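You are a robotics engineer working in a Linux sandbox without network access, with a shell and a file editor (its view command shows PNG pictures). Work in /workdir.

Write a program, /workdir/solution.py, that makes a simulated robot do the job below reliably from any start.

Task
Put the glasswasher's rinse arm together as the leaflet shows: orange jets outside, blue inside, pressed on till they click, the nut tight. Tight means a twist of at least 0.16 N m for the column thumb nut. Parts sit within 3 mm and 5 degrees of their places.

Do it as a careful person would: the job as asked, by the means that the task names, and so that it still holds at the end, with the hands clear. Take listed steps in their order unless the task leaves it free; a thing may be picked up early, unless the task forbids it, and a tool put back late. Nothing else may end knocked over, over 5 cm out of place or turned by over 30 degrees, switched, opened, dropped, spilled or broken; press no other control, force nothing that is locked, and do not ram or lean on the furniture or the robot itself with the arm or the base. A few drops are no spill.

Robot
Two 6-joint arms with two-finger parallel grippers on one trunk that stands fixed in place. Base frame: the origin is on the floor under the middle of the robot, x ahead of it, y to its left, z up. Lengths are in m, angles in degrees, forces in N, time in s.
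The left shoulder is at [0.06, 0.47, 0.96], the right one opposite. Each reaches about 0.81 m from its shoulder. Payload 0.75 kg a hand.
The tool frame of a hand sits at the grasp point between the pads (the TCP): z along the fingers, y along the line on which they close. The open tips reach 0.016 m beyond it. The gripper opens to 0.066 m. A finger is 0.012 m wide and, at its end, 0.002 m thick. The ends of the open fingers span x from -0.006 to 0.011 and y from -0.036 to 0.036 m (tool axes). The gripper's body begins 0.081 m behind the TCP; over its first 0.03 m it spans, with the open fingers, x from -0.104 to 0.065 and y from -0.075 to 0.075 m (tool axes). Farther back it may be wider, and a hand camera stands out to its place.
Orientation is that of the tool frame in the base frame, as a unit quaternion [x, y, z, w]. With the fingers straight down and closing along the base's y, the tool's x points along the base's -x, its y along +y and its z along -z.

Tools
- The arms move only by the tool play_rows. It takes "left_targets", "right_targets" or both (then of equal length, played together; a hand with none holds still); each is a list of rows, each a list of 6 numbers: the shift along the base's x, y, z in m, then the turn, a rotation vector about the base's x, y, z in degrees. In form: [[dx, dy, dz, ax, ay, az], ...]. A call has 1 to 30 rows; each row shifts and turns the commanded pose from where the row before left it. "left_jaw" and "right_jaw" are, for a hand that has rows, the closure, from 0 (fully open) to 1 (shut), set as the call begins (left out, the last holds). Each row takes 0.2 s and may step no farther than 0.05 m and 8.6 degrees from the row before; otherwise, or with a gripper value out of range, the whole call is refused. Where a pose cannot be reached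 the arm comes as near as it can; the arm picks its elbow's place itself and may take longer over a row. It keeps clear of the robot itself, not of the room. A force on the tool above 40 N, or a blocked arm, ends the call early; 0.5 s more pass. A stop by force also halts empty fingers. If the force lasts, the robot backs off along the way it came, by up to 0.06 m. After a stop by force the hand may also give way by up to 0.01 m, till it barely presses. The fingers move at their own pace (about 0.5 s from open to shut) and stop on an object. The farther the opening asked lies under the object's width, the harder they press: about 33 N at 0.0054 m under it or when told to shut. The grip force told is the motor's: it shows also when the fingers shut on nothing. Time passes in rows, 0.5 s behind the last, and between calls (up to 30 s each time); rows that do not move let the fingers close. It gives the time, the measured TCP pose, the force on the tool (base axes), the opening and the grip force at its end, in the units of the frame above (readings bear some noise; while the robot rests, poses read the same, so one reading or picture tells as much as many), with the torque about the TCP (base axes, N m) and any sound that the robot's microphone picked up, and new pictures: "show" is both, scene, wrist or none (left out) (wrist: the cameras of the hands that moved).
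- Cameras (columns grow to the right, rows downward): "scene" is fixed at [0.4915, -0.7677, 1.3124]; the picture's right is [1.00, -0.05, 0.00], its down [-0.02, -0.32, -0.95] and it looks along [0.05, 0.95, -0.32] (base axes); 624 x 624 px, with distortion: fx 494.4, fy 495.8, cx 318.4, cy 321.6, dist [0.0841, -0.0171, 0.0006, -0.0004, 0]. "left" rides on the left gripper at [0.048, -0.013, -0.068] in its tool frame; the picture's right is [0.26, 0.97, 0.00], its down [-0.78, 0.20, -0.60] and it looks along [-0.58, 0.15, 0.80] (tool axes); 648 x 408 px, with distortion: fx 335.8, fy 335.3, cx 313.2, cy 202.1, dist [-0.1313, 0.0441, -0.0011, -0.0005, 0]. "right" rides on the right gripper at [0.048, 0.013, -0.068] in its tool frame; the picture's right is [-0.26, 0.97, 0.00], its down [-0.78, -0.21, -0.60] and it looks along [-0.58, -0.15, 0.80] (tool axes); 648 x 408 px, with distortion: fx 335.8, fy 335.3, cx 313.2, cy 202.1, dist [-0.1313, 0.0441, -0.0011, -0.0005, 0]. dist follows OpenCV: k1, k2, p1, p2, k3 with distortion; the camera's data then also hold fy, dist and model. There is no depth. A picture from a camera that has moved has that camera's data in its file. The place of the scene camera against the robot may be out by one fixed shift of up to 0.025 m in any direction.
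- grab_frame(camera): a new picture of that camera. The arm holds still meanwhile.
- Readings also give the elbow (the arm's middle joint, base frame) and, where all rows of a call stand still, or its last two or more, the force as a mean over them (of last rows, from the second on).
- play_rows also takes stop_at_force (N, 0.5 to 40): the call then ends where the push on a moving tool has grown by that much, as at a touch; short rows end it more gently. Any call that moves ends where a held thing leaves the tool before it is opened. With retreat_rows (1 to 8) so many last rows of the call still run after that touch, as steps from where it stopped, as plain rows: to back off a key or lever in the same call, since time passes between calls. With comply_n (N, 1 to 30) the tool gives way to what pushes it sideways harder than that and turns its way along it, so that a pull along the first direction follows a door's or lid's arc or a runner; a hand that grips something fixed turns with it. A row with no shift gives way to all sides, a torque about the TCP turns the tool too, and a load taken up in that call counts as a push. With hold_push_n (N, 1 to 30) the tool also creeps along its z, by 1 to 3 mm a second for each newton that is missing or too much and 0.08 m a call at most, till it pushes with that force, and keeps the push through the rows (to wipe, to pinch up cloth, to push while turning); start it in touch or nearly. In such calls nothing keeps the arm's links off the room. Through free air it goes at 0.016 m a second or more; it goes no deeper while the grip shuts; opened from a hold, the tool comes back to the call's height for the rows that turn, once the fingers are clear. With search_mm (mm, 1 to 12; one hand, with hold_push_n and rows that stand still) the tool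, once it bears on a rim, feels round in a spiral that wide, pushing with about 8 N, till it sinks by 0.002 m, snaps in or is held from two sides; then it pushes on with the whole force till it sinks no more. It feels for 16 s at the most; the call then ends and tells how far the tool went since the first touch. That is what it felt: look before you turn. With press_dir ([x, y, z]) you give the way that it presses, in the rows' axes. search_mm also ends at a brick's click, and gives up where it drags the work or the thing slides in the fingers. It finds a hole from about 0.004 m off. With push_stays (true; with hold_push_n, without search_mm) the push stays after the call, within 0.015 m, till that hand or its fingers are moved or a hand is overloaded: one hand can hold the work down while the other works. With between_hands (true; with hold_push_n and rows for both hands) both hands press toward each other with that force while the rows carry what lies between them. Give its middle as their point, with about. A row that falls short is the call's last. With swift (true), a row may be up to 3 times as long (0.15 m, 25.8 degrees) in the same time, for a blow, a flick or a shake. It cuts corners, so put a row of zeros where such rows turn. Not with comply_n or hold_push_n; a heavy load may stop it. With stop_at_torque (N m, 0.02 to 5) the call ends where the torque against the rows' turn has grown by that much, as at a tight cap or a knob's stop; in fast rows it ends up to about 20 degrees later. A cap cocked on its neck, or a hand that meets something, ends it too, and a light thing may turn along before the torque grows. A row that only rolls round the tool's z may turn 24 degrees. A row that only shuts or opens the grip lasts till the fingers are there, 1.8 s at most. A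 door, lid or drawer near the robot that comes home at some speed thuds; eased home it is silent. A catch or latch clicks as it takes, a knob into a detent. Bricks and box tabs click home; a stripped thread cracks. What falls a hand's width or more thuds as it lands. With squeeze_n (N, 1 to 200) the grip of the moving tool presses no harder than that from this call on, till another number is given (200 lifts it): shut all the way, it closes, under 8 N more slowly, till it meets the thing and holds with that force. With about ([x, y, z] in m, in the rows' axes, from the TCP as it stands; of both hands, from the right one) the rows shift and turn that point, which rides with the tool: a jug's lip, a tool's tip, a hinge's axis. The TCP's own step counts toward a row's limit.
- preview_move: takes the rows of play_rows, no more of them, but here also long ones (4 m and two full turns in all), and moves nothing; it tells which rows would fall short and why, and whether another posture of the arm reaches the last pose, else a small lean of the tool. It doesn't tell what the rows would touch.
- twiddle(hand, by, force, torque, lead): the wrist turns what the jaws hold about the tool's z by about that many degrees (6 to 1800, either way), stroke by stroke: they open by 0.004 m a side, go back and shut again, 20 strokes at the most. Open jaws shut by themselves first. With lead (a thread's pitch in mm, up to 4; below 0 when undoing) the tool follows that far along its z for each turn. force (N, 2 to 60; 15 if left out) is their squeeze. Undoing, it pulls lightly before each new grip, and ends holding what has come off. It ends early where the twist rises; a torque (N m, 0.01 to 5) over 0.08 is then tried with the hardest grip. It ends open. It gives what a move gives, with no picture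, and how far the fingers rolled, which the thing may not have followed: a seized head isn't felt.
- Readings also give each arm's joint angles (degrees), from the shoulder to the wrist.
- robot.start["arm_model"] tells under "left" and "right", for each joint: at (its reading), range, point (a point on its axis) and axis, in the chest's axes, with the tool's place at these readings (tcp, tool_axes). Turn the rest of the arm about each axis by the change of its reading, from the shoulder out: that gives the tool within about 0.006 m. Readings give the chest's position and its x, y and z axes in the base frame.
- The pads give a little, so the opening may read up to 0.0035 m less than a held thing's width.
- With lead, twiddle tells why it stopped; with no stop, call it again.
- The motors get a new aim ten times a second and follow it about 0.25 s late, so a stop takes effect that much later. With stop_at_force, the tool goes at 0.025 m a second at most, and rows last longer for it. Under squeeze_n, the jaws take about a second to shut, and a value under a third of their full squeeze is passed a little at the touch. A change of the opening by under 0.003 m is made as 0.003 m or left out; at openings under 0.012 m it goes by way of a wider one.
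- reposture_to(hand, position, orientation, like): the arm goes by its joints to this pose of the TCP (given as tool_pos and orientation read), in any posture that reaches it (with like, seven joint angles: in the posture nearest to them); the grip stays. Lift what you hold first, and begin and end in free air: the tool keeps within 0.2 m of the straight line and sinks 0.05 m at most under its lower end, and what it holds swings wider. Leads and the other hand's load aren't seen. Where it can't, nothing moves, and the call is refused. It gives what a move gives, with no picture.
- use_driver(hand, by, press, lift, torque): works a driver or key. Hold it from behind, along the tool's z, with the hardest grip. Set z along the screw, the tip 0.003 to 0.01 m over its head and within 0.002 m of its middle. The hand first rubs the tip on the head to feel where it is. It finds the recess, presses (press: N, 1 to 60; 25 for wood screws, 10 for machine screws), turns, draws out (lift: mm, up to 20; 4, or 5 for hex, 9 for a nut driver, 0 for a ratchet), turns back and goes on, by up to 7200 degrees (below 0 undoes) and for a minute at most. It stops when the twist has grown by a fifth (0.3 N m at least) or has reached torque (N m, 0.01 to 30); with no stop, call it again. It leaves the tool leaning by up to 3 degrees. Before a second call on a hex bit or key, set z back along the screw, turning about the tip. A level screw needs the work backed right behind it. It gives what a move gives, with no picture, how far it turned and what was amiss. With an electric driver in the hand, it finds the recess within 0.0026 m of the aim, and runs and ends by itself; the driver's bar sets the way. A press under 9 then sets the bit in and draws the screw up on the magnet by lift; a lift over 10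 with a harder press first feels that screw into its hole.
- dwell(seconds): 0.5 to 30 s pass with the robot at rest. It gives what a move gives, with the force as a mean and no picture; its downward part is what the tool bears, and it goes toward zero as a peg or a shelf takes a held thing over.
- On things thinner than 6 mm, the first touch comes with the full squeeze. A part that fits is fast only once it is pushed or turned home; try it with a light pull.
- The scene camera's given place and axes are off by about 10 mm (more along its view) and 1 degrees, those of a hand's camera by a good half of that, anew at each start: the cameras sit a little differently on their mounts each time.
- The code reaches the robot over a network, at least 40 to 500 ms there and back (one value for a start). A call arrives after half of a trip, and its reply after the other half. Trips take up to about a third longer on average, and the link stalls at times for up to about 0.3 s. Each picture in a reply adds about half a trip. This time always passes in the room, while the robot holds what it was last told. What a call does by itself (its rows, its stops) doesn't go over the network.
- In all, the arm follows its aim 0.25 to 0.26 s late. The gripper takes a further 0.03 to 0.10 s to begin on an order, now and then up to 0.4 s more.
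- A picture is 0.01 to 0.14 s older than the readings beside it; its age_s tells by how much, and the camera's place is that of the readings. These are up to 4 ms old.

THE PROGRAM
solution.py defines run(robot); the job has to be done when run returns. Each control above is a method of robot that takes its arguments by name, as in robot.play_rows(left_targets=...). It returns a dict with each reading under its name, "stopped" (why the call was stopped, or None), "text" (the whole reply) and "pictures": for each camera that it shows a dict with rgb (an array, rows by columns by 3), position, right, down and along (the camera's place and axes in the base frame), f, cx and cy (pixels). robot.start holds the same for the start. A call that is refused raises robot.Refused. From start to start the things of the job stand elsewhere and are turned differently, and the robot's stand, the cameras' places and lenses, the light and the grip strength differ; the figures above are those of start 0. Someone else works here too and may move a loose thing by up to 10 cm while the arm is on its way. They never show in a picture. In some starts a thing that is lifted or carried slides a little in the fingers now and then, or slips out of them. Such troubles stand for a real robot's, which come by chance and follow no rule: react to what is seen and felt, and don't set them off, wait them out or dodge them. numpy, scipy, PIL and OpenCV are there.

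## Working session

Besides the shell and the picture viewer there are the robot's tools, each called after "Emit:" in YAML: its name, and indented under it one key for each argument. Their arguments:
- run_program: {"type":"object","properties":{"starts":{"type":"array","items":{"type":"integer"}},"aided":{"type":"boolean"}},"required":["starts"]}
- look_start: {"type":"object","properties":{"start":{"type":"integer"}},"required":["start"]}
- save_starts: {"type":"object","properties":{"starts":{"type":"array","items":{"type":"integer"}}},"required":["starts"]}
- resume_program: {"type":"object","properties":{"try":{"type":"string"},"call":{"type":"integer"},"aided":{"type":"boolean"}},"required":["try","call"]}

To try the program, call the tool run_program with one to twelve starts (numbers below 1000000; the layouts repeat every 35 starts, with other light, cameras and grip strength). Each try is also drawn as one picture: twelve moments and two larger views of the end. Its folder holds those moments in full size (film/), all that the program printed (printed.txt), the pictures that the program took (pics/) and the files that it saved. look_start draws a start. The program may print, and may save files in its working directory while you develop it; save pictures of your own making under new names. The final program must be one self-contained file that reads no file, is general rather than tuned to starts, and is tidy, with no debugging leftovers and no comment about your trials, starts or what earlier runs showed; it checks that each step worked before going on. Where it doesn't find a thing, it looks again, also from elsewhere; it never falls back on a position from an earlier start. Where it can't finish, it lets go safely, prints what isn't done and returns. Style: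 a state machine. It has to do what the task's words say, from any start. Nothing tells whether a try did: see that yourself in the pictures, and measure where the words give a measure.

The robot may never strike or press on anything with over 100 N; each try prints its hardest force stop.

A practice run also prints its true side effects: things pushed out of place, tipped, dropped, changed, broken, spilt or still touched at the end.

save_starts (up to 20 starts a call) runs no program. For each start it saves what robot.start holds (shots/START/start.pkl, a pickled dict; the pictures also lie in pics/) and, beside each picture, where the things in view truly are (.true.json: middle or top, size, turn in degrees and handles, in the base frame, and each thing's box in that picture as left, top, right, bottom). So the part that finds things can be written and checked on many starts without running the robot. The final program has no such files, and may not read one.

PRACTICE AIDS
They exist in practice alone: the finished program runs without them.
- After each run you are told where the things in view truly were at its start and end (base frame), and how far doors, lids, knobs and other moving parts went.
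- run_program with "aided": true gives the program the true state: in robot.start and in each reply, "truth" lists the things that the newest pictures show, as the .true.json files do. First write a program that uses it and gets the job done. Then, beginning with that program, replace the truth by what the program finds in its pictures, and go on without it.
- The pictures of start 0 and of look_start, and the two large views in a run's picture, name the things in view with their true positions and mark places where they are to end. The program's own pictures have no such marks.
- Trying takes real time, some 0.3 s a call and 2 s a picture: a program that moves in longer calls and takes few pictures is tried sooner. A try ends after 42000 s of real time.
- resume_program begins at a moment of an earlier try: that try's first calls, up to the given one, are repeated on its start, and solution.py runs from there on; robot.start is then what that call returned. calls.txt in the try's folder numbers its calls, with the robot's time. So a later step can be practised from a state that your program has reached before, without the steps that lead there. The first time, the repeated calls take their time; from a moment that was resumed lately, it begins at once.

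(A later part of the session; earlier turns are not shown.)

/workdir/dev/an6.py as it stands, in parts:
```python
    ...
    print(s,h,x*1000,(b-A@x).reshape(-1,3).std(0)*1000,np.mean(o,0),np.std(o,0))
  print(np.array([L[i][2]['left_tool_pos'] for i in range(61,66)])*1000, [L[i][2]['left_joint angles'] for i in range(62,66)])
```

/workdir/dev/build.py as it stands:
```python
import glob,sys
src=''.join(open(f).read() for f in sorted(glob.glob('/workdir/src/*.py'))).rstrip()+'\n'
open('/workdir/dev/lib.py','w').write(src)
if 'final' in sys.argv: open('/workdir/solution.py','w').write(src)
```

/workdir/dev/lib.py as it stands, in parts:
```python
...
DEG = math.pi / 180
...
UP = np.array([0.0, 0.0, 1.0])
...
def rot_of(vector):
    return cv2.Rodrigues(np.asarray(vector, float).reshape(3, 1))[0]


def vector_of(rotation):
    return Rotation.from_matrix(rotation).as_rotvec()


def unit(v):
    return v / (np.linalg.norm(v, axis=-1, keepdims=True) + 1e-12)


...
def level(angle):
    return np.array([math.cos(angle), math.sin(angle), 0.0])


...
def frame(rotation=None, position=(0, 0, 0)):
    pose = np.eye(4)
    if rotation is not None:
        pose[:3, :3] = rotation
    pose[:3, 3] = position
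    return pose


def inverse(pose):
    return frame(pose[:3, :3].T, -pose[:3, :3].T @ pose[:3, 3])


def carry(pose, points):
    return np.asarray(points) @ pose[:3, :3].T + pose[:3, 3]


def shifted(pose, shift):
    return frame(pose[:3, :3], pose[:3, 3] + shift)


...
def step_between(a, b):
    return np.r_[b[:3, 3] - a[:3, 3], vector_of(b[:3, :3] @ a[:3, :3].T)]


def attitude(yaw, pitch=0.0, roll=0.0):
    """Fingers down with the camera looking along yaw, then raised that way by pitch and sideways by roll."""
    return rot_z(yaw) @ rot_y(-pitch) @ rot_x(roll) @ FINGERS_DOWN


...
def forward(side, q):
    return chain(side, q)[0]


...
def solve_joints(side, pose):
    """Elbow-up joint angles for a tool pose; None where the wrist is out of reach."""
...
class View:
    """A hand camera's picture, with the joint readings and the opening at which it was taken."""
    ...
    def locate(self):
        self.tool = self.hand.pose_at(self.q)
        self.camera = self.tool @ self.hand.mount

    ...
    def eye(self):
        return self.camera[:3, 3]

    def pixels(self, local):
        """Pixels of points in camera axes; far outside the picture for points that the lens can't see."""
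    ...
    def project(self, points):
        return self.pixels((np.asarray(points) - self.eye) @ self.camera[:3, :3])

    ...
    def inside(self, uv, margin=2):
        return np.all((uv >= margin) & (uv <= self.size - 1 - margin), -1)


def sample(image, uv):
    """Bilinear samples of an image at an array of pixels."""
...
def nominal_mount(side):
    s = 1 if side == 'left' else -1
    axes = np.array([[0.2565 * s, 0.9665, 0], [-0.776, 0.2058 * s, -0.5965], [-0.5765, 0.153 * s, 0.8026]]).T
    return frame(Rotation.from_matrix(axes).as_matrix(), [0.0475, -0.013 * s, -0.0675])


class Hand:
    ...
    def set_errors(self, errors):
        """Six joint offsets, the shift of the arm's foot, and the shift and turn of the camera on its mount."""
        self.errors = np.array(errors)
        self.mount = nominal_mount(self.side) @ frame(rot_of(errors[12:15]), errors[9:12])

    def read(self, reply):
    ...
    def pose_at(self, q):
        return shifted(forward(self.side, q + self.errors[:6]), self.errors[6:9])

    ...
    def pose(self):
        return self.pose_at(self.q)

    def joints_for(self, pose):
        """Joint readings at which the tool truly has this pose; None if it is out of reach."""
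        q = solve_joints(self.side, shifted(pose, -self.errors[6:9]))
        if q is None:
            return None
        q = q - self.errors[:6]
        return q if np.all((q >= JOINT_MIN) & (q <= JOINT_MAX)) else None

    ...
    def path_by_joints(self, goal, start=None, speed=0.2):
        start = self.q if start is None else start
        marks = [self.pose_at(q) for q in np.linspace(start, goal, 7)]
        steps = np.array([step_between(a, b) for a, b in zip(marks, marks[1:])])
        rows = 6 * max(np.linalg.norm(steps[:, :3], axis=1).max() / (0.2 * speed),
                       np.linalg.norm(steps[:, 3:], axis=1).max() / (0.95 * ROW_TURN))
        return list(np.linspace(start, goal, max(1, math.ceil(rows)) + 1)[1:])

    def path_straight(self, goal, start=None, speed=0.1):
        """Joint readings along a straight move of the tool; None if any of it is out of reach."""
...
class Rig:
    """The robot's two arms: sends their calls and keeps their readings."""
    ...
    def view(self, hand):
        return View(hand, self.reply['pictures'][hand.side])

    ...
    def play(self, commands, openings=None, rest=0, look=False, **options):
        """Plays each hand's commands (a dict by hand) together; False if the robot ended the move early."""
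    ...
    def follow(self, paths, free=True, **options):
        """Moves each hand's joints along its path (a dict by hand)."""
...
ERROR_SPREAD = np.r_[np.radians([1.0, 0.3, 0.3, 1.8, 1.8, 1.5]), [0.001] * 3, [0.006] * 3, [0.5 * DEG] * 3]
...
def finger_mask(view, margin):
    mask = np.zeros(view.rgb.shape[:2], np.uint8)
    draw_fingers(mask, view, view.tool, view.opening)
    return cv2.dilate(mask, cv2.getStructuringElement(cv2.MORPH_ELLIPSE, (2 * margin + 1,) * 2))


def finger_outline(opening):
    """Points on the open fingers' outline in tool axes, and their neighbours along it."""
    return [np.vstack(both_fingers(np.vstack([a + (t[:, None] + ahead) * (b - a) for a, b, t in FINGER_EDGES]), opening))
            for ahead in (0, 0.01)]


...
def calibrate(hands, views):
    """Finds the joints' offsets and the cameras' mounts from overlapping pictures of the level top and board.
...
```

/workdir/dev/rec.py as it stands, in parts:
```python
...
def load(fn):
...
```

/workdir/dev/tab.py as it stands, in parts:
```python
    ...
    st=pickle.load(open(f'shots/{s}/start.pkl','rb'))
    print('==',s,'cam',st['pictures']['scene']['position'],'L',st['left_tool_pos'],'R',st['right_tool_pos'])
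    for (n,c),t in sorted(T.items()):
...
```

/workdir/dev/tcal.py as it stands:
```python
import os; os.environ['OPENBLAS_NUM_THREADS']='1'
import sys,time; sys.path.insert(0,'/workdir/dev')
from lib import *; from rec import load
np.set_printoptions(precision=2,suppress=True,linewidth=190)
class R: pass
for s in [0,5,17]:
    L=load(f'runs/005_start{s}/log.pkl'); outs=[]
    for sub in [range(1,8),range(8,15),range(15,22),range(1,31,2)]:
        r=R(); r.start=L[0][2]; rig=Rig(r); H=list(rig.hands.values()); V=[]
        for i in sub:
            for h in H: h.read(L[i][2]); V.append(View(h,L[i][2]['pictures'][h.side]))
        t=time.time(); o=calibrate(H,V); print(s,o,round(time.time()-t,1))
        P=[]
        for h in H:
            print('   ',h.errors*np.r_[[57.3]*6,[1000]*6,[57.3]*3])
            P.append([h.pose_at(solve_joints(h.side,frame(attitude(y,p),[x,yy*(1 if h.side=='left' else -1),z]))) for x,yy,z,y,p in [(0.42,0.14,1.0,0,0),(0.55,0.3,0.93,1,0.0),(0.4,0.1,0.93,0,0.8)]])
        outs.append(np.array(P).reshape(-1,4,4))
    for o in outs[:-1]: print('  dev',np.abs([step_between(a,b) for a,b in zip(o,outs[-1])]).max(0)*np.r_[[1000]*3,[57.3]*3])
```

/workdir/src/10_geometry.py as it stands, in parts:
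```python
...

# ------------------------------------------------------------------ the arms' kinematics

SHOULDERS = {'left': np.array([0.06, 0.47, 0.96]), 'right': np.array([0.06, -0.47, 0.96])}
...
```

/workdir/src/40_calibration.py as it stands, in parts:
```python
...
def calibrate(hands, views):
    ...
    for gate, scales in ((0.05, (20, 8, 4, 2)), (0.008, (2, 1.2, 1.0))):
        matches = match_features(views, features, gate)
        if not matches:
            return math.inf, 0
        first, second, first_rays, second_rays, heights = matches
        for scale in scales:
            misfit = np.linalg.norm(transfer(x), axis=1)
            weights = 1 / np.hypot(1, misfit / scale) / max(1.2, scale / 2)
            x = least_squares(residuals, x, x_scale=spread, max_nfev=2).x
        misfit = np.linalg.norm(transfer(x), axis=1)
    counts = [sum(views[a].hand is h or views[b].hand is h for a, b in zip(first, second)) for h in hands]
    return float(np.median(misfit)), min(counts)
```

View /workdir/dev/m.png

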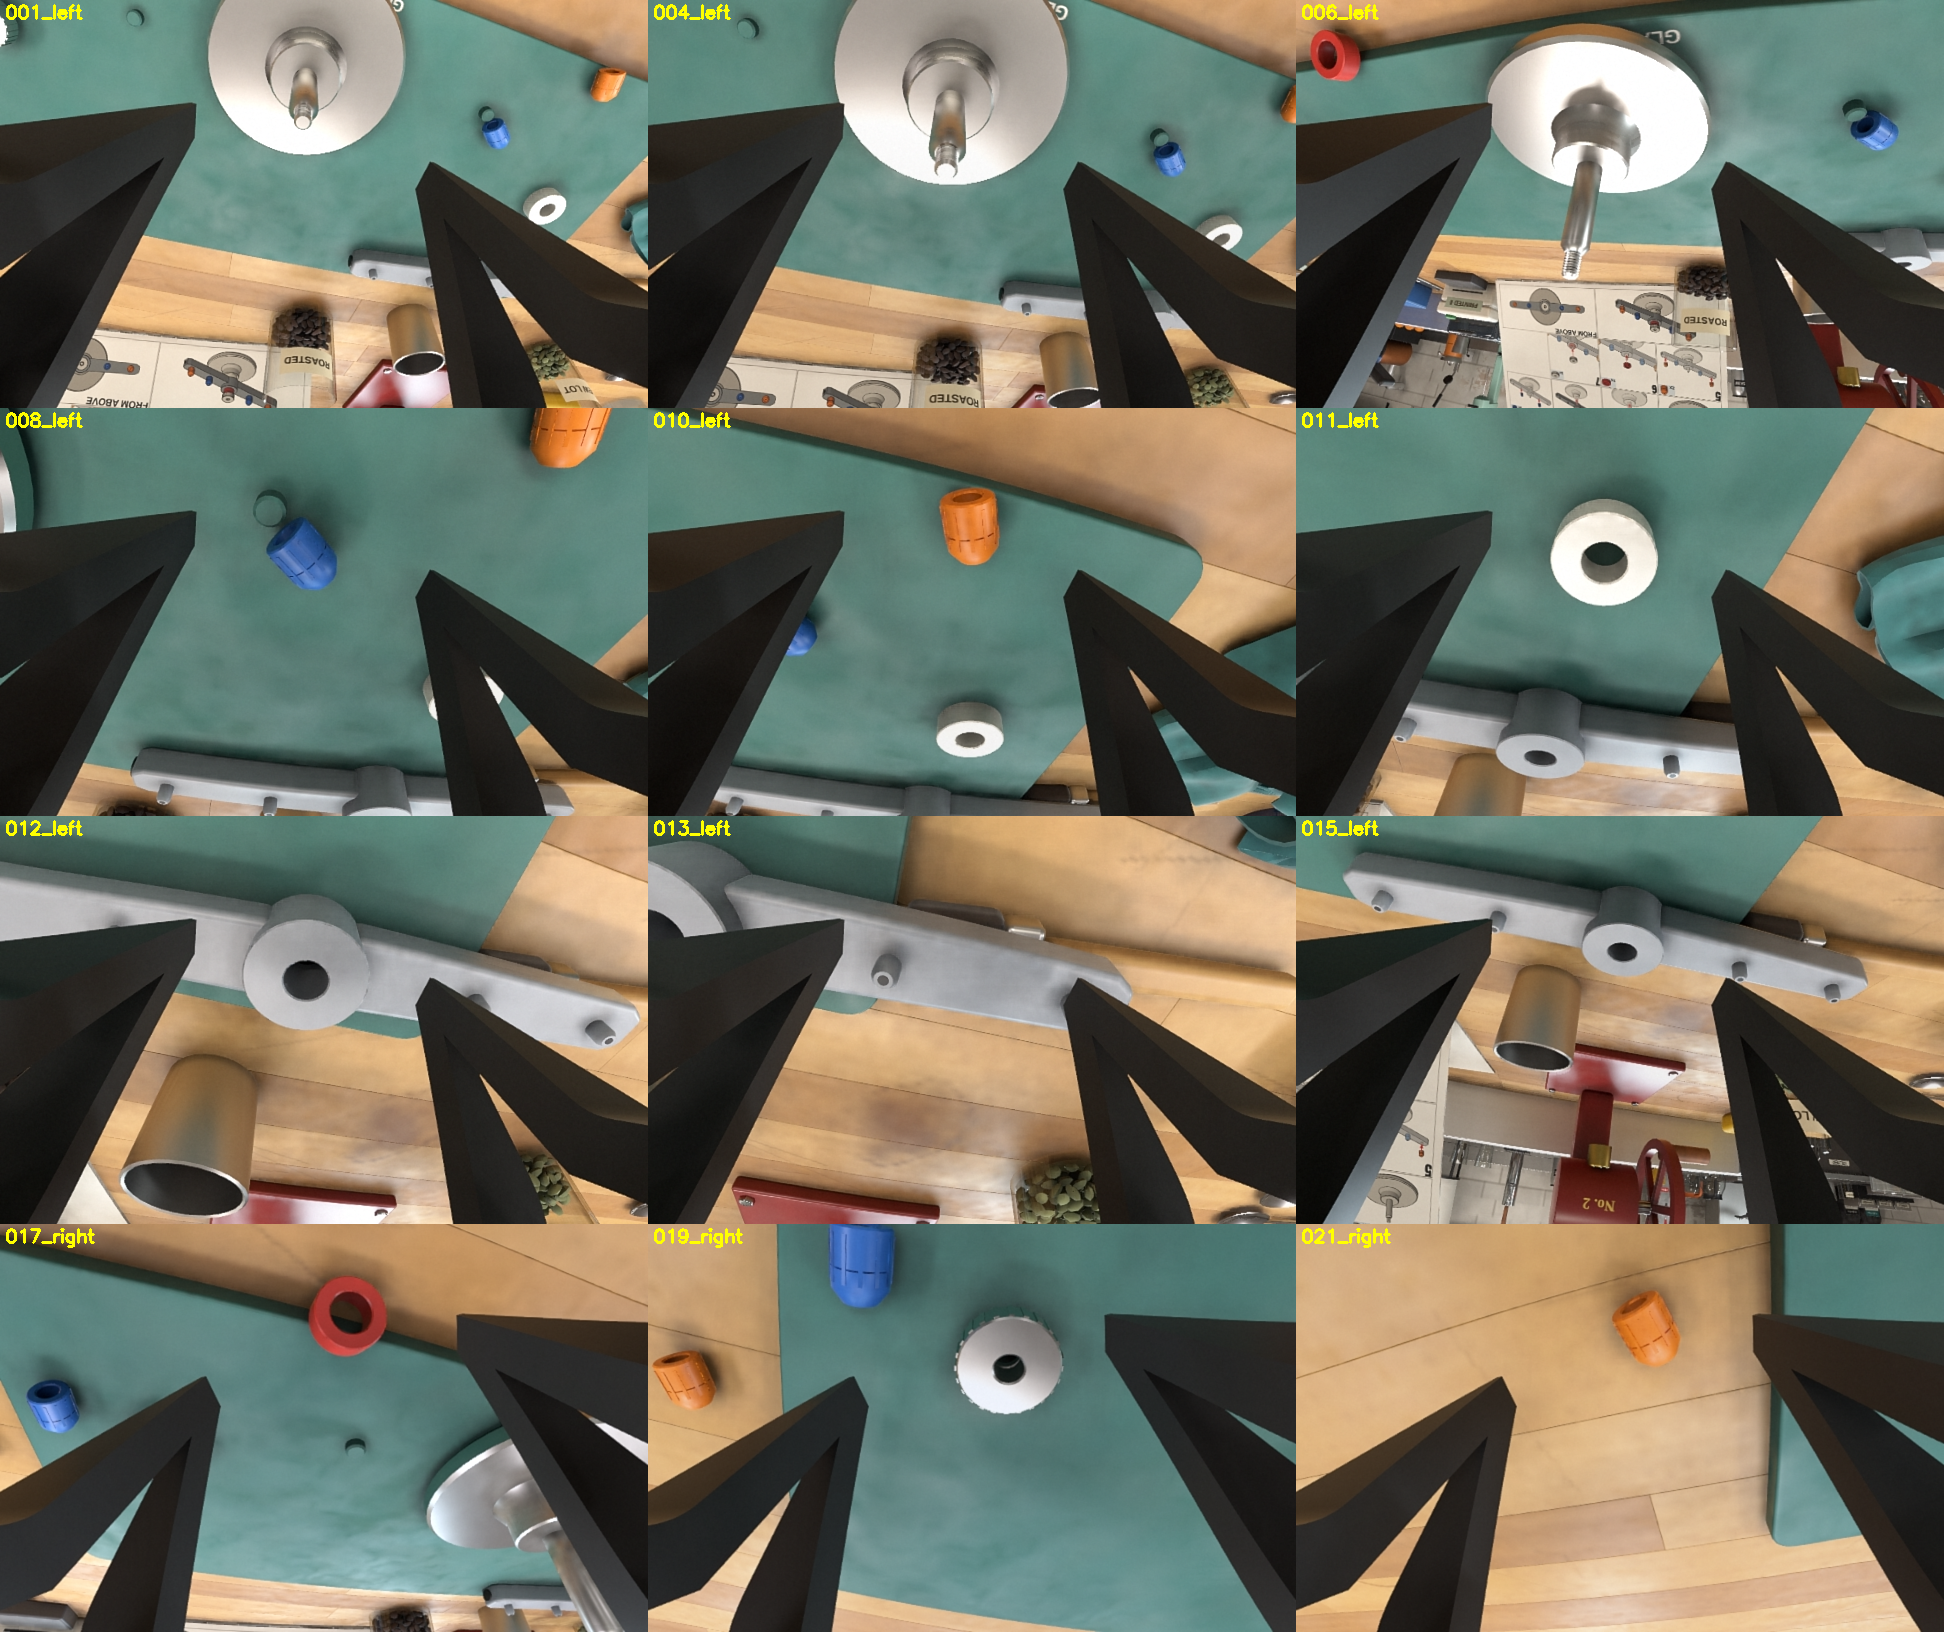

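```bash
cd /workdir && python - <<'E'
import re
s=open('src/10_geometry.py').read()
s=s.replace('''# ------------------------------------------------------------------ the arms' kinematics
''','''def slopes_of(function, x, steps):
    """A function's value and its Jacobian, by forward differences."""
    value = function(x)
    return value, np.stack([(function(x + d) - value) / d.sum() for d in np.diag(steps)], -1)


def newton_step(residuals, x, steps):
    value, slopes = slopes_of(residuals, x, steps)
    return x - steps * np.linalg.lstsq(slopes * steps, value, rcond=None)[0]


# ------------------------------------------------------------------ the arms' kinematics
''')
open('src/10_geometry.py','w').write(s)
s=open('src/40_calibration.py').read()
s=s.replace("x = least_squares(residuals, x, x_scale=spread, max_nfev=2).x","x = newton_step(residuals, x, spread / 1000)")
open('src/40_calibration.py','w').write(s)
E
python dev/build.py && python dev/tcal.py
```

```text
0 (0.8840238427853127, 955) 7.5
    [-0.6   0.1  -0.15  0.5  -0.06 -0.29 -0.02  0.52 -0.87  1.37  0.84  1.24 -0.69 -0.22 -0.2 ]
    [ 0.29  0.24 -0.19 -1.88  1.73  0.37  0.02 -0.52  1.02 -6.54  3.69  7.63  0.11  0.65  0.09]
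0 (0.8232561283391944, 1474) 6.4
    [-0.51 -0.04  0.21  0.46 -0.15 -0.14 -0.   -0.21  0.1   1.33  0.79  1.24 -0.74 -0.2  -0.2 ]
    [ 0.44  0.35 -0.24 -1.84  1.81  0.44  0.    0.21  0.85 -6.46  3.69  7.45  0.05  0.6   0.08]
0 (0.9601056919829762, 1895) 6.4
    [ 0.   -0.1   0.12  0.53 -0.1  -0.02  0.    0.   -1.47  1.47  0.9   1.26 -0.63 -0.28 -0.21]
    [-0.   -0.08 -0.27 -1.99  1.87  0.37 -0.   -0.   -2.08 -6.53  3.67  7.36  0.    0.64  0.09]
0 (0.9575360947709244, 6342) 30.5
    [-0.49  0.06  0.09  0.48 -0.13 -0.09 -0.01 -0.28  0.98  1.44  0.77  1.5  -0.68 -0.26 -0.21]
    [ 0.37  0.25 -0.06 -1.88  1.74  0.37  0.01  0.28  0.84 -6.4   3.5   7.67 -0.02  0.6   0.13]
  dev [0.84 1.27 1.06 0.28 0.15 0.09]
  dev [0.49 0.89 0.71 0.1  0.02 0.05]
  dev [3.25 4.67 1.34 0.36 0.43 0.43]
5 (1.137886790670481, 721) 7.1
    [ 0.72 -0.3  -0.1  -1.49  1.76  0.53  0.02 -0.34 -3.16  4.89  3.53  8.06  0.01  0.18 -0.37]
    [-0.38  0.22 -0.23  1.09  1.41  1.88 -0.02  0.34  0.   -1.14 -2.32  2.57  0.29  0.03 -0.39]
5 (1.1402498328743669, 809) 9.5
    [ 0.6  -0.08  0.19 -1.36  1.48  0.54  0.03 -0.55 -1.17  5.03  3.38  8.12 -0.11  0.08 -0.38]
    [-0.14 -0.16  0.53  1.08  0.68  1.83 -0.03  0.55 -0.39 -0.89 -2.28  2.62  0.36 -0.11 -0.41]
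5 (1.3383640611585514, 709) 6.8
    [ 0.73  0.05 -0.01 -1.42  1.53  0.6   0.02  0.06  0.81  4.97  3.61  8.07  0.07  0.13 -0.37]
    [-0.47  0.19 -0.02  1.24  1.13  1.75 -0.02 -0.06  1.03 -1.3  -2.27  2.58  0.34  0.14 -0.39]
5 (1.266386621384439, 4867) 25.1
    [ 0.65 -0.3   0.06 -1.39  1.62  0.57  0.02  0.28 -2.51  4.98  3.47  8.14 -0.02  0.12 -0.37]
    [-0.36  0.08  0.17  1.21  1.04  1.92 -0.02 -0.28  1.33 -1.28 -2.18  2.3   0.34  0.13 -0.4 ]
  dev [1.29 1.03 0.55 0.17 0.25 0.24]
  dev [2.05 2.26 1.58 0.19 0.27 0.61]
  dev [1.09 0.44 0.82 0.18 0.17 0.07]
17 (1.3041010238753374, 617) 6.6
    [-0.    0.02  0.1  -0.57 -1.41 -0.48 -0.   -0.    0.3  -3.66 -0.36 -2.19 -0.    0.3  -0.18]
    [ 0.    0.29 -0.57  2.82  2.73 -1.68 -0.    0.   -1.43  3.42 -2.08  0.01  0.68  0.48 -0.27]
17 (1.2007945432549625, 779) 9.5
    [-0.02 -0.08  0.12 -0.79 -1.36 -0.51 -0.11  0.74 -0.82 -3.83 -0.46 -2.17 -0.07  0.4  -0.19]
    [-1.79  0.12 -0.42  2.84  2.56 -1.63  0.11 -0.74 -0.61  3.46 -2.06  0.06  0.71  0.47 -0.28]
17 (1.2221079230264427, 751) 8.3
    [-0.29 -0.29  0.64 -0.65 -1.72 -0.45 -0.11  0.24  1.24 -3.82 -0.37 -2.18  0.01  0.39 -0.19]
    [-1.45  0.15 -0.41  2.74  2.64 -1.69  0.11 -0.24  0.79  3.52 -2.01  0.05  0.75  0.42 -0.29]
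17 (1.2241097695171839, 3282) 24.1
    [-0.36 -0.02  0.29 -0.69 -1.46 -0.51 -0.11  1.34  0.95 -3.73 -0.38 -2.24 -0.02  0.33 -0.19]
    [-1.4   0.17 -0.44  2.84  2.66 -1.7   0.11 -1.34 -0.65  3.48 -2.07 -0.02  0.68  0.46 -0.27]
  dev [ 8.52 13.11  1.14  0.08  0.17  1.39]
  dev [2.45 2.64 0.5  0.16 0.13 0.47]
  dev [0.49 0.8  1.67 0.09 0.18 0.18]
```

```bash
cd /workdir && cat > dev/design.py <<'E'
import os; os.environ['OPENBLAS_NUM_THREADS']='1'
import sys,time; sys.path.insert(0,'/workdir/dev')
from lib import *; from rec import load
np.set_printoptions(precision=2,suppress=True,linewidth=190)
class R: pass
L=load('runs/005_start0/log.pkl'); r=R(); r.start=L[0][2]; rig=Rig(r); H=list(rig.hands.values())
pics=L[1][2]['pictures']; del L
G=np.array([[x,y,0.906] for x in np.arange(0.32,0.72,0.025) for y in np.arange(-0.42,0.56,0.025)])
rng=np.random.default_rng(int(sys.argv[1]))
spread=np.r_[ERROR_SPREAD,ERROR_SPREAD,0.01]
def cand(k):
    h=H[k]
    while 1:
        p=np.array([rng.integers(15,29)*0.02,rng.integers(2,27)*0.02 if k==0 else rng.integers(-19,6)*0.02,rng.choice([1.07,1.1,1.13,1.16])])
        a=np.array([rng.integers(-10,11)*10,rng.integers(-4,4)*5,rng.integers(-3,4)*5])
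        T=frame(attitude(*np.radians(a)),p); h.set_errors(np.zeros(15)); q=h.joints_for(T)
        if q is None or q[4]>118*DEG or q[2]<35*DEG or abs(q[5])>130*DEG or abs(q[3])>60*DEG: continue
        h.q=q; v=View(h,pics[h.side]); uv=v.project(G); d=np.linalg.norm(G-v.eye,axis=1)
        ok=v.inside(uv,10)&(sample(finger_mask(v,8),uv)==0)&(((G-v.eye)@v.camera[:3,2])>0.05)
        if (ok&(d<0.36)).sum()<25: continue
        def f(e):
            h.set_errors(e[:15]+e[15]*np.eye(15)[8]); v.locate(); return v.project(G+[e[16],e[17],0]).ravel()
        _,J=slopes_of(f,np.zeros(18),np.full(18,1e-5)); J=J.reshape(len(G),2,18)*(ok*np.clip((0.42-d)/0.15,0,1))[:,None,None]/1.5
        A=np.zeros((len(G),2,31)); A[:,:,15*k:15*k+15]=J[:,:,:15]; A[:,:,30]=J[:,:,15]; B=J[:,:,16:]
        h.set_errors(np.zeros(15))
        return dict(k=k,p=p,a=a,q=q,AA=np.einsum('gia,gib->ab',A,A),AB=np.einsum('gia,gib->gab',A,B).astype(np.float32),BB=np.einsum('gia,gib->gab',B,B),see=ok&(d<0.42))
C=[[cand(k) for _ in range(250)] for k in (0,1)]
P=np.diag(1/spread**2); TJ=[]
for k,h in enumerate(H):
    h.q=C[k][0]['q']; v=View(h,pics[h.side]); pts,ahead=finger_outline(0.066)
    def o(e,p=pts): return v.pixels(carry(inverse(nominal_mount(h.side)@frame(rot_of(e[3:]),e[:3])),p))
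    n=unit(o(np.zeros(6),ahead)-o(np.zeros(6)))[:,::-1]*[-1,1]
    _,J=slopes_of(lambda e:(o(e)*n).sum(1),np.zeros(6),np.full(6,1e-5)); P[15*k+9:15*k+15,15*k+9:15*k+15]+=J.T@J/1.0
    s=1-2*k
    for x,y,z,yw,p in [(0.42,0.1,1.0,-0.6,0.3),(0.55,0.3,0.93,1,0.0),(0.4,0.1,0.93,0,0.8),(0.4,0.25,0.93,-1,0),(0.45,0.0,1.0,-0.9,0.8)]:
        q=solve_joints(h.side,frame(attitude(yw*s,p),[x,y*s,z]))
        if q is None: print('skip',k,x,y); continue
        def f(e):
            h.set_errors(e[15*k:15*k+15]+e[-1]*np.eye(15)[8]); T=h.pose_at(q); return np.r_[T[:3,3]*1000,vector_of(T[:3,:3]@forward(h.side,q)[:3,:3].T)*57.3*3]
        TJ.append(slopes_of(f,np.zeros(31),np.full(31,1e-5))[1])
    h.set_errors(np.zeros(15))
TJ=np.vstack(TJ); need=(G[:,0]<0.68)&(G[:,1]>-0.34)&(G[:,1]<0.53)
def cost(S,verbose=False):
    AA=sum(c['AA'] for c in S); AB=sum(c['AB'] for c in S).astype(float); BB=sum(c['BB'] for c in S)+np.eye(2)*1e-3
    M=P+AA-np.einsum('gab,gcb->ac',AB@np.linalg.inv(BB),AB)
    var=np.einsum('ia,ab,ib->i',TJ,np.linalg.inv(M),TJ); cov=sum(c['see'].astype(int) for c in S)[need]
    if verbose: print(np.sqrt(var).reshape(-1,6), [(cov<k).mean() for k in (1,2,3)])
    return np.sqrt(var.mean())+3*(cov<1).mean()+1.5*(cov<2).mean()+0.5*(cov<3).mean()
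N=8; S=[C[k][i] for k in (0,1) for i in range(N)]
for it in range(3):
    for i in rng.permutation(2*N):
        k=S[i]['k']; S[i]=min(C[k],key=lambda c:cost(S[:i]+[c]+S[i+1:]))
    print(cost(S),flush=True)
cost(S,True)
for c in sorted(S,key=lambda c:(c['k'],c['p'][1])): print(c['k'],c['p'],c['a'],np.degrees(c['q']).round())
E
timeout 550 python dev/design.py 1
```

```text
0.5993479521214289
0.5946374190030473
0.587601005436496
[[0.81 0.95 0.28 0.19 0.17 0.35]
 [0.88 1.07 0.25 0.16 0.21 0.36]
 [0.83 0.96 0.29 0.24 0.19 0.39]
 [0.87 0.92 0.27 0.17 0.19 0.36]
 [0.83 0.99 0.34 0.2  0.2  0.33]
 [0.79 0.94 0.26 0.18 0.17 0.34]
 [0.86 1.07 0.24 0.15 0.2  0.35]
 [0.83 0.94 0.24 0.23 0.22 0.41]
 [0.85 0.92 0.29 0.16 0.19 0.35]
 [0.81 0.98 0.31 0.19 0.19 0.32]] [np.float64(0.0), np.float64(0.0), np.float64(0.041176470588235294)]
0 [0.38 0.08 1.07] [-70  10   5] [-51.  23.  57.   2.  89.  18.]
0 [0.38 0.14 1.07] [-10 -15  -5] [-41.  30.  46. -13. 114. -36.]
0 [0.46 0.22 1.07] [ 80  -5 -15] [ -33.   11.   75.    1.   78. -113.]
0 [0.52 0.28 1.1 ] [-20  10   5] [-25.  24.  49.   6.  97.  -4.]
0 [0.46 0.28 1.1 ] [-90 -20  15] [-36.  15.  66.  25.  98.  60.]
0 [0.38 0.32 1.1 ] [-10 -15 -15] [-16.   7.  76. -17. 109. -12.]
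0 [0.46 0.34 1.07] [ 50 -20 -15] [ -7.   9.  80. -25.  89. -59.]
0 [0.38 0.42 1.07] [ 20  -5 -10] [ -2.  -7.  96. -11.  91. -23.]
1 [ 0.52 -0.32  1.07] [ 50 -10  -5] [ 22.  35.  37. -10. 114. -32.]
1 [ 0.36 -0.3   1.07] [ 20 -10  15] [ 21.   3.  87.  15. 100.   4.]
1 [ 0.36 -0.26  1.07] [100 -20  -5] [ 45.   5.  84. -19.  98. -57.]
1 [ 0.42 -0.2   1.1 ] [-40   0   5] [36. 16. 61.  1. 98. 77.]
1 [ 0.46 -0.16  1.07] [ 60  -5 -15] [ 44.  34.  39. -17. 107. -22.]
1 [ 0.34 -0.14  1.07] [ 60 -10   0] [ 50.  23.  57.  -2. 110. -10.]
1 [ 0.42 -0.04  1.07] [ 0 10 15] [49. 32. 43.  2. 87. 48.]
1 [0.3  0.04 1.07] [-30 -15  15] [60. 36. 38. 15. 91. 94.]
```

```bash
cd /workdir && cat > dev/exp.py <<'E'
"""helpers for experiments"""
import os; os.environ['OPENBLAS_NUM_THREADS']='1'
import sys,time,pickle,glob,hashlib; sys.path.insert(0,'/workdir/dev')
from lib import *; from rec import Rec,load
np.set_printoptions(precision=2,suppress=True,linewidth=190)
SURVEY = [((0.38, 0.42, 1.07, 20, -5, -10), (0.30, 0.04, 1.07, -30, -15, 15)),
          ((0.46, 0.34, 1.07, 50, -20, -15), (0.42, -0.04, 1.07, 0, 10, 15)),
          ((0.46, 0.22, 1.07, 80, -5, -15), (0.42, -0.20, 1.10, -40, 0, 5)),
          ((0.52, 0.28, 1.10, -20, 10, 5), (0.46, -0.16, 1.07, 60, -5, -15)),
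          ((0.38, 0.32, 1.10, -10, -15, -15), (0.34, -0.14, 1.07, 60, -10, 0)),
          ((0.46, 0.28, 1.10, -90, -20, 15), (0.36, -0.26, 1.07, 100, -20, -5)),
          ((0.38, 0.08, 1.07, -70, 10, 5), (0.52, -0.32, 1.07, 50, -10, -5)),
          ((0.38, 0.14, 1.07, -10, -15, -5), (0.36, -0.30, 1.07, 20, -10, 15))]
def P(p,yaw=0,pitch=0,roll=0): return frame(attitude(*np.radians([yaw,pitch,roll])),p)
def startno():
    try: return int(os.getcwd().split('start')[-1].split('_')[0])
    except Exception: return -1
def key(r): return hashlib.md5(repr((r['clock'],list(r['left_tool_pos']),list(r['right_tool_pos']))).encode()).hexdigest()[:10]
LOG=None
def log(*a):
    global LOG
    if LOG is None: LOG=open('log.txt','w')
    print(*a,file=LOG,flush=True)
class X:
    def __init__(s,robot):
        s.rig=Rig(robot); s.L,s.R=s.rig.hands.values(); s.truth={}; s.views=[]
    def note(s):
        for t in s.rig.reply.get('truth',[]) or []:
            n=t['name']
            if n=='rinse jet':
                J=s.truth.setdefault(n,[]); J[:]=[j for j in J if np.linalg.norm(np.subtract(j['centre'],t['centre']))>0.012]+[t]
            else: s.truth[n]=t
    def survey(s):
        H=[s.L,s.R]; V=[]
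        for pair in SURVEY:
            s.rig.follow({h:h.path_by_joints(h.joints_for(P(p[:3],*p[3:]))) for h,p in zip(H,pair)},rest=2,look=True)
            V+=[s.rig.view(h) for h in H]; s.note()
        t=time.time(); log('calib',calibrate(H,V),time.time()-t,s.rig.reply['clock'])
        for h in H: log('   ',h.errors*np.r_[[57.3]*6,[1000]*6,[57.3]*3])
        s.ck('survey')
    def ck(s,tag):
        os.makedirs('/workdir/ck',exist_ok=True); r=s.rig.robot; s.rig.robot=None; rep=s.rig.reply; s.rig.reply=None; v=s.views; s.views=[]
        pickle.dump((tag,s),open(f'/workdir/ck/{key(rep)}.pkl','wb')); pickle.dump((tag,s),open(f'ck_{tag}.pkl','wb')); s.rig.robot=r; s.rig.reply=rep; s.views=v
        log('CK',tag,'call',r.n,'clock',rep['clock'])
    def go(s,h,T,look=False,rest=0,**o):
        q=h.joints_for(T)
        if q is None: log('UNREACH',h.side,T[:3,3]); return None
        s.rig.follow({h:h.path_by_joints(q)},rest=rest or 2*look,look=look,**o); return s.after(h,T,look)
    def line(s,h,T,look=False,rest=0,speed=0.06,**o):
        p=h.path_straight(T,speed=speed)
        if p is None: log('UNREACH',h.side,T[:3,3]); return None
        s.rig.follow({h:p},rest=rest or 2*look,look=look,**o); return s.after(h,T,look)
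    def jaw(s,h,w,look=False,rest=3,**o):
        s.rig.play({h:[]},openings={h:w},rest=rest,look=look,**o); return s.after(h,h.pose,look)
    def after(s,h,T,look):
        r=s.rig.reply; e=step_between(T,h.pose)*np.r_[[1000]*3,[57.3]*3]
        log(s.rig.robot.n,r['clock'],h.side,'at',h.pose[:3,3]*1000,'err',e,'F',h.force,'w',round(h.opening*1000,1),h.grip_force,r['stopped'] or '',extra(r))
        if look:
            s.note(); v=s.rig.view(h); s.views.append(v); return v
        return True
def extra(r):
    return {k:v for k,v in r.items() if not k.startswith(('left_','right_','chest')) and k not in('clock','stopped','text','pictures','truth')} or ''
def begin(robot):
    robot=Rec(robot)
    if robot.start['clock']>0:
        tag,x=pickle.load(open(f'/workdir/ck/{key(robot.start)}.pkl','rb')); x.rig.robot=robot; x.rig.reply=robot.start; return x,tag
    x=X(robot); x.survey(); return x,'survey'
E
cat > solution.py <<'E'
import sys; sys.path.insert(0,'/workdir/dev')
from exp import *
def run(robot):
    x,tag=begin(robot); rig=x.rig; L,R=x.L,x.R; n=startno()
    if n==3:
        rig.follow({L:L.path_by_joints(L.joints_for(P([0.42,0.24,1.04],-30,0))),R:R.path_by_joints(R.joints_for(P([0.42,-0.04,1.0],50,40)))},rest=3)
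        for j in [4,3,0,1,2]:
            for st in [1]*10+[-1]*16+[1]*12:
                d=np.eye(6)[j]*st*(0.12 if j in(1,2) else 0.06)*DEG
                rig.play({h:[h.command+d] for h in (L,R)})
                log(j,*[np.r_[np.degrees(h.command[j]),np.degrees(h.q)].round(3).tolist() for h in (L,R)])
        return
    T=x.truth; log(T)
    def around(h,c,views):
        for yaw,pitch,up,back in views:
            M=P(c,yaw,pitch); M=shifted(M,UP*up-M[:3,2]*back); x.go(h,M,look=True)
    c=np.array(T['rinse column']['centre']); c[2]=1.009
    x.go(R,P([0.36,-0.25,1.07],20))
    around(L,c,[(-30,0,0.03,0),(30,0,0.03,0),(-90,0,0.03,0),(-40,30,0.02,0),(-40,50,0,0.03),(-40,50,-0.03,0.04),(-10,50,-0.01,0.02),(-70,50,-0.01,0.02)])
    x.go(L,P([0.4,0.3,1.07],-20))
    c=np.array(T['bearing ring']['centre'])
    around(L,c,[(-20,0,0.03,0),(60,0,0.03,0),(-80,0,0.03,0),(-20,35,0.02,0.01)])
    for j in T['rinse jet']:
        if j['centre'][1]>0.2: around(L,np.array(j['centre']),[(0,0,0.04,0),(-90,0,0.03,0),(90,0,0.03,0),(0,40,0.02,0.0)])
    x.go(L,P([0.45,0.3,1.07],-20))
    a=T['rinse arm']; c=np.array(a['centre']); d=level(a['yaw']*DEG); d*=np.sign(d[1])
    for k in (0.128,0.065,0): around(L,c+d*k,[(0,20,0.04,0),(-40,25,0.04,0),(0,45,0.03,0.0)])
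    around(L,c,[(0,20,0.12,0)])
    x.go(L,P([0.4,0.35,1.07],-20))
    for name in ('column thumb nut','thrust collar'):
        around(R,np.array(T[name]['centre']),[(30,10,0.06,0),(30,10,0.03,0),(90,5,0.03,0),(-20,5,0.03,0),(40,40,0.02,0.01)])
    pickle.dump([(v.hand.side,v.q,v.opening,cv2.imencode('.png',v.rgb)[1]) for v in x.views],open('views.pkl','wb'))
E
```

```text
(no output)
```

Emit:
run_program:
  starts: [3,5]
  aided: true

```text
start 3: the program ran to its end; ended at 188 s after 199 calls; force stops 0; side effects: none; picture: runs/006_start3/film.png
truly, at the start (base frame, m): rinse column middle [0.43, 0.14, 0.96], turned -90.0 degrees; bearing ring middle [0.427, 0.394, 0.918], turned 165.0 degrees; rinse arm middle [0.556, 0.161, 0.925], turned -84.0 degrees; thrust collar middle [0.344, -0.026, 0.917], turned 143.0 degrees; rinse jet middle [0.379, -0.131, 0.92], turned -96.0 degrees; rinse jet middle [0.501, -0.174, 0.908], turned -166.0 degrees; column thumb nut middle [0.449, -0.207, 0.907], turned 30.0 degrees; rinse parts board middle [0.47, 0.14, 0.909], turned -90.0 degrees
truly, at the end (base frame, m): rinse column middle [0.43, 0.14, 0.96], turned -90.0 degrees; bearing ring middle [0.427, 0.394, 0.918], turned 165.0 degrees; rinse arm middle [0.556, 0.161, 0.925], turned -84.0 degrees; thrust collar middle [0.344, -0.026, 0.917], turned 143.0 degrees; rinse jet middle [0.417, 0.255, 0.92], turned -15.0 degrees; rinse jet middle [0.433, 0.347, 0.92], turned 175.0 degrees; column thumb nut middle [0.449, -0.207, 0.907], turned 30.0 degrees; rinse parts board middle [0.47, 0.14, 0.909], turned -90.0 degrees; cup of grounds middle [0.67, 0.33, 0.933], turned -90.0 degrees; roasted bean jar middle [0.71, 0.2, 0.95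], turned -90.0 degrees; bench brush middle [0.55, 0.52, 0.907], turned -82.0 degrees; teal t-shirt middle [0.398, 0.584, 0.932], its own corners (two of the hem, then the upper outer ends) [[0.319, 0.579, 0.901], [0.391, 0.589, 0.901], [0.448, 0.486, 0.901], [0.343, 0.661, 0.901]], the middle of its top edge [0.482, 0.562, 0.905], 20% lying open
truly, parts that move: grinder crank turns from 0 (shut) to 360 (open) degrees: -0 at the start, -0 to -0 on the way, -0 at the end; print key slides from 0 (shut) to 3 (open) mm: -0 at the start, -0 to -0 on the way, -0 at the end; label printer cover turns from 0 (shut) to 95 (open) degrees: -0 at the start, -0 to -0 on the way, -0 at the end

start 5: the program ran to its end; ended at 180 s after 52 calls; force stops 0; side effects: none; picture: runs/006_start5/film.png
truly, at the start (base frame, m): rinse column middle [0.43, 0.09, 0.96], turned -90.0 degrees; bearing ring middle [0.485, 0.313, 0.918], turned 42.0 degrees; rinse arm middle [0.548, 0.09, 0.925], turned -90.0 degrees; thrust collar middle [0.557, -0.128, 0.917], turned -21.0 degrees; rinse jet middle [0.384, -0.179, 0.92], turned 166.0 degrees; rinse jet middle [0.445, 0.248, 0.92], turned -176.0 degrees; rinse jet middle [0.498, -0.252, 0.908], turned -113.0 degrees; rinse jet middle [0.378, 0.298, 0.92], turned -167.0 degrees; column thumb nut middle [0.5, -0.128, 0.919], turned -21.0 degrees; rinse parts board middle [0.47, 0.09, 0.909], turned -90.0 degrees
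truly, at the end (base frame, m): rinse column middle [0.43, 0.09, 0.96], turned -90.0 degrees; bearing ring middle [0.431, 0.345, 0.918], turned 51.0 degrees; rinse arm middle [0.553, 0.088, 0.925], turned -92.0 degrees; thrust collar middle [0.557, -0.128, 0.917], turned -21.0 degrees; rinse jet middle [0.382, -0.179, 0.92], turned -162.0 degrees; rinse jet middle [0.426, 0.268, 0.92], turned 175.0 degrees; rinse jet middle [0.498, -0.252, 0.908], turned -113.0 degrees; rinse jet middle [0.378, 0.296, 0.92], turned -112.0 degrees; column thumb nut middle [0.5, -0.128, 0.919], turned -21.0 degrees; teal t-shirt middle [0.398, 0.534, 0.932], its own corners (two of the hem, then the upper outer ends) [[0.319, 0.529, 0.901], [0.391, 0.539, 0.901], [0.448, 0.436, 0.901], [0.343, 0.611, 0.901]], the middle of its top edge [0.482, 0.512, 0.905], 20% lying open; rinse parts board middle [0.47, 0.09, 0.909], turned -90.0 degrees; bench brush middle [0.55, 0.47, 0.907], turned -82.0 degrees; cup of grounds middle [0.67, 0.28, 0.933], turned -90.0 degrees; roasted bean jar middle [0.71, 0.15, 0.95], turned -90.0 degrees; cupping bowl middle [0.58, 0.66, 0.931], turned -90.0 degrees; rinse arm leaflet middle [0.93, -0.015, 1.033], turned -91.0 degrees
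truly, parts that move: grinder crank turns from 0 (shut) to 360 (open) degrees: -0 at the start, -0 to -0 on the way, -0 at the end; print key slides from 0 (shut) to 3 (open) mm: -0 at the start, -0 to -0 on the way, -0 at the end; label printer cover turns from 0 (shut) to 95 (open) degrees: -0 at the start, -0 to -0 on the way, -0 at the end
```

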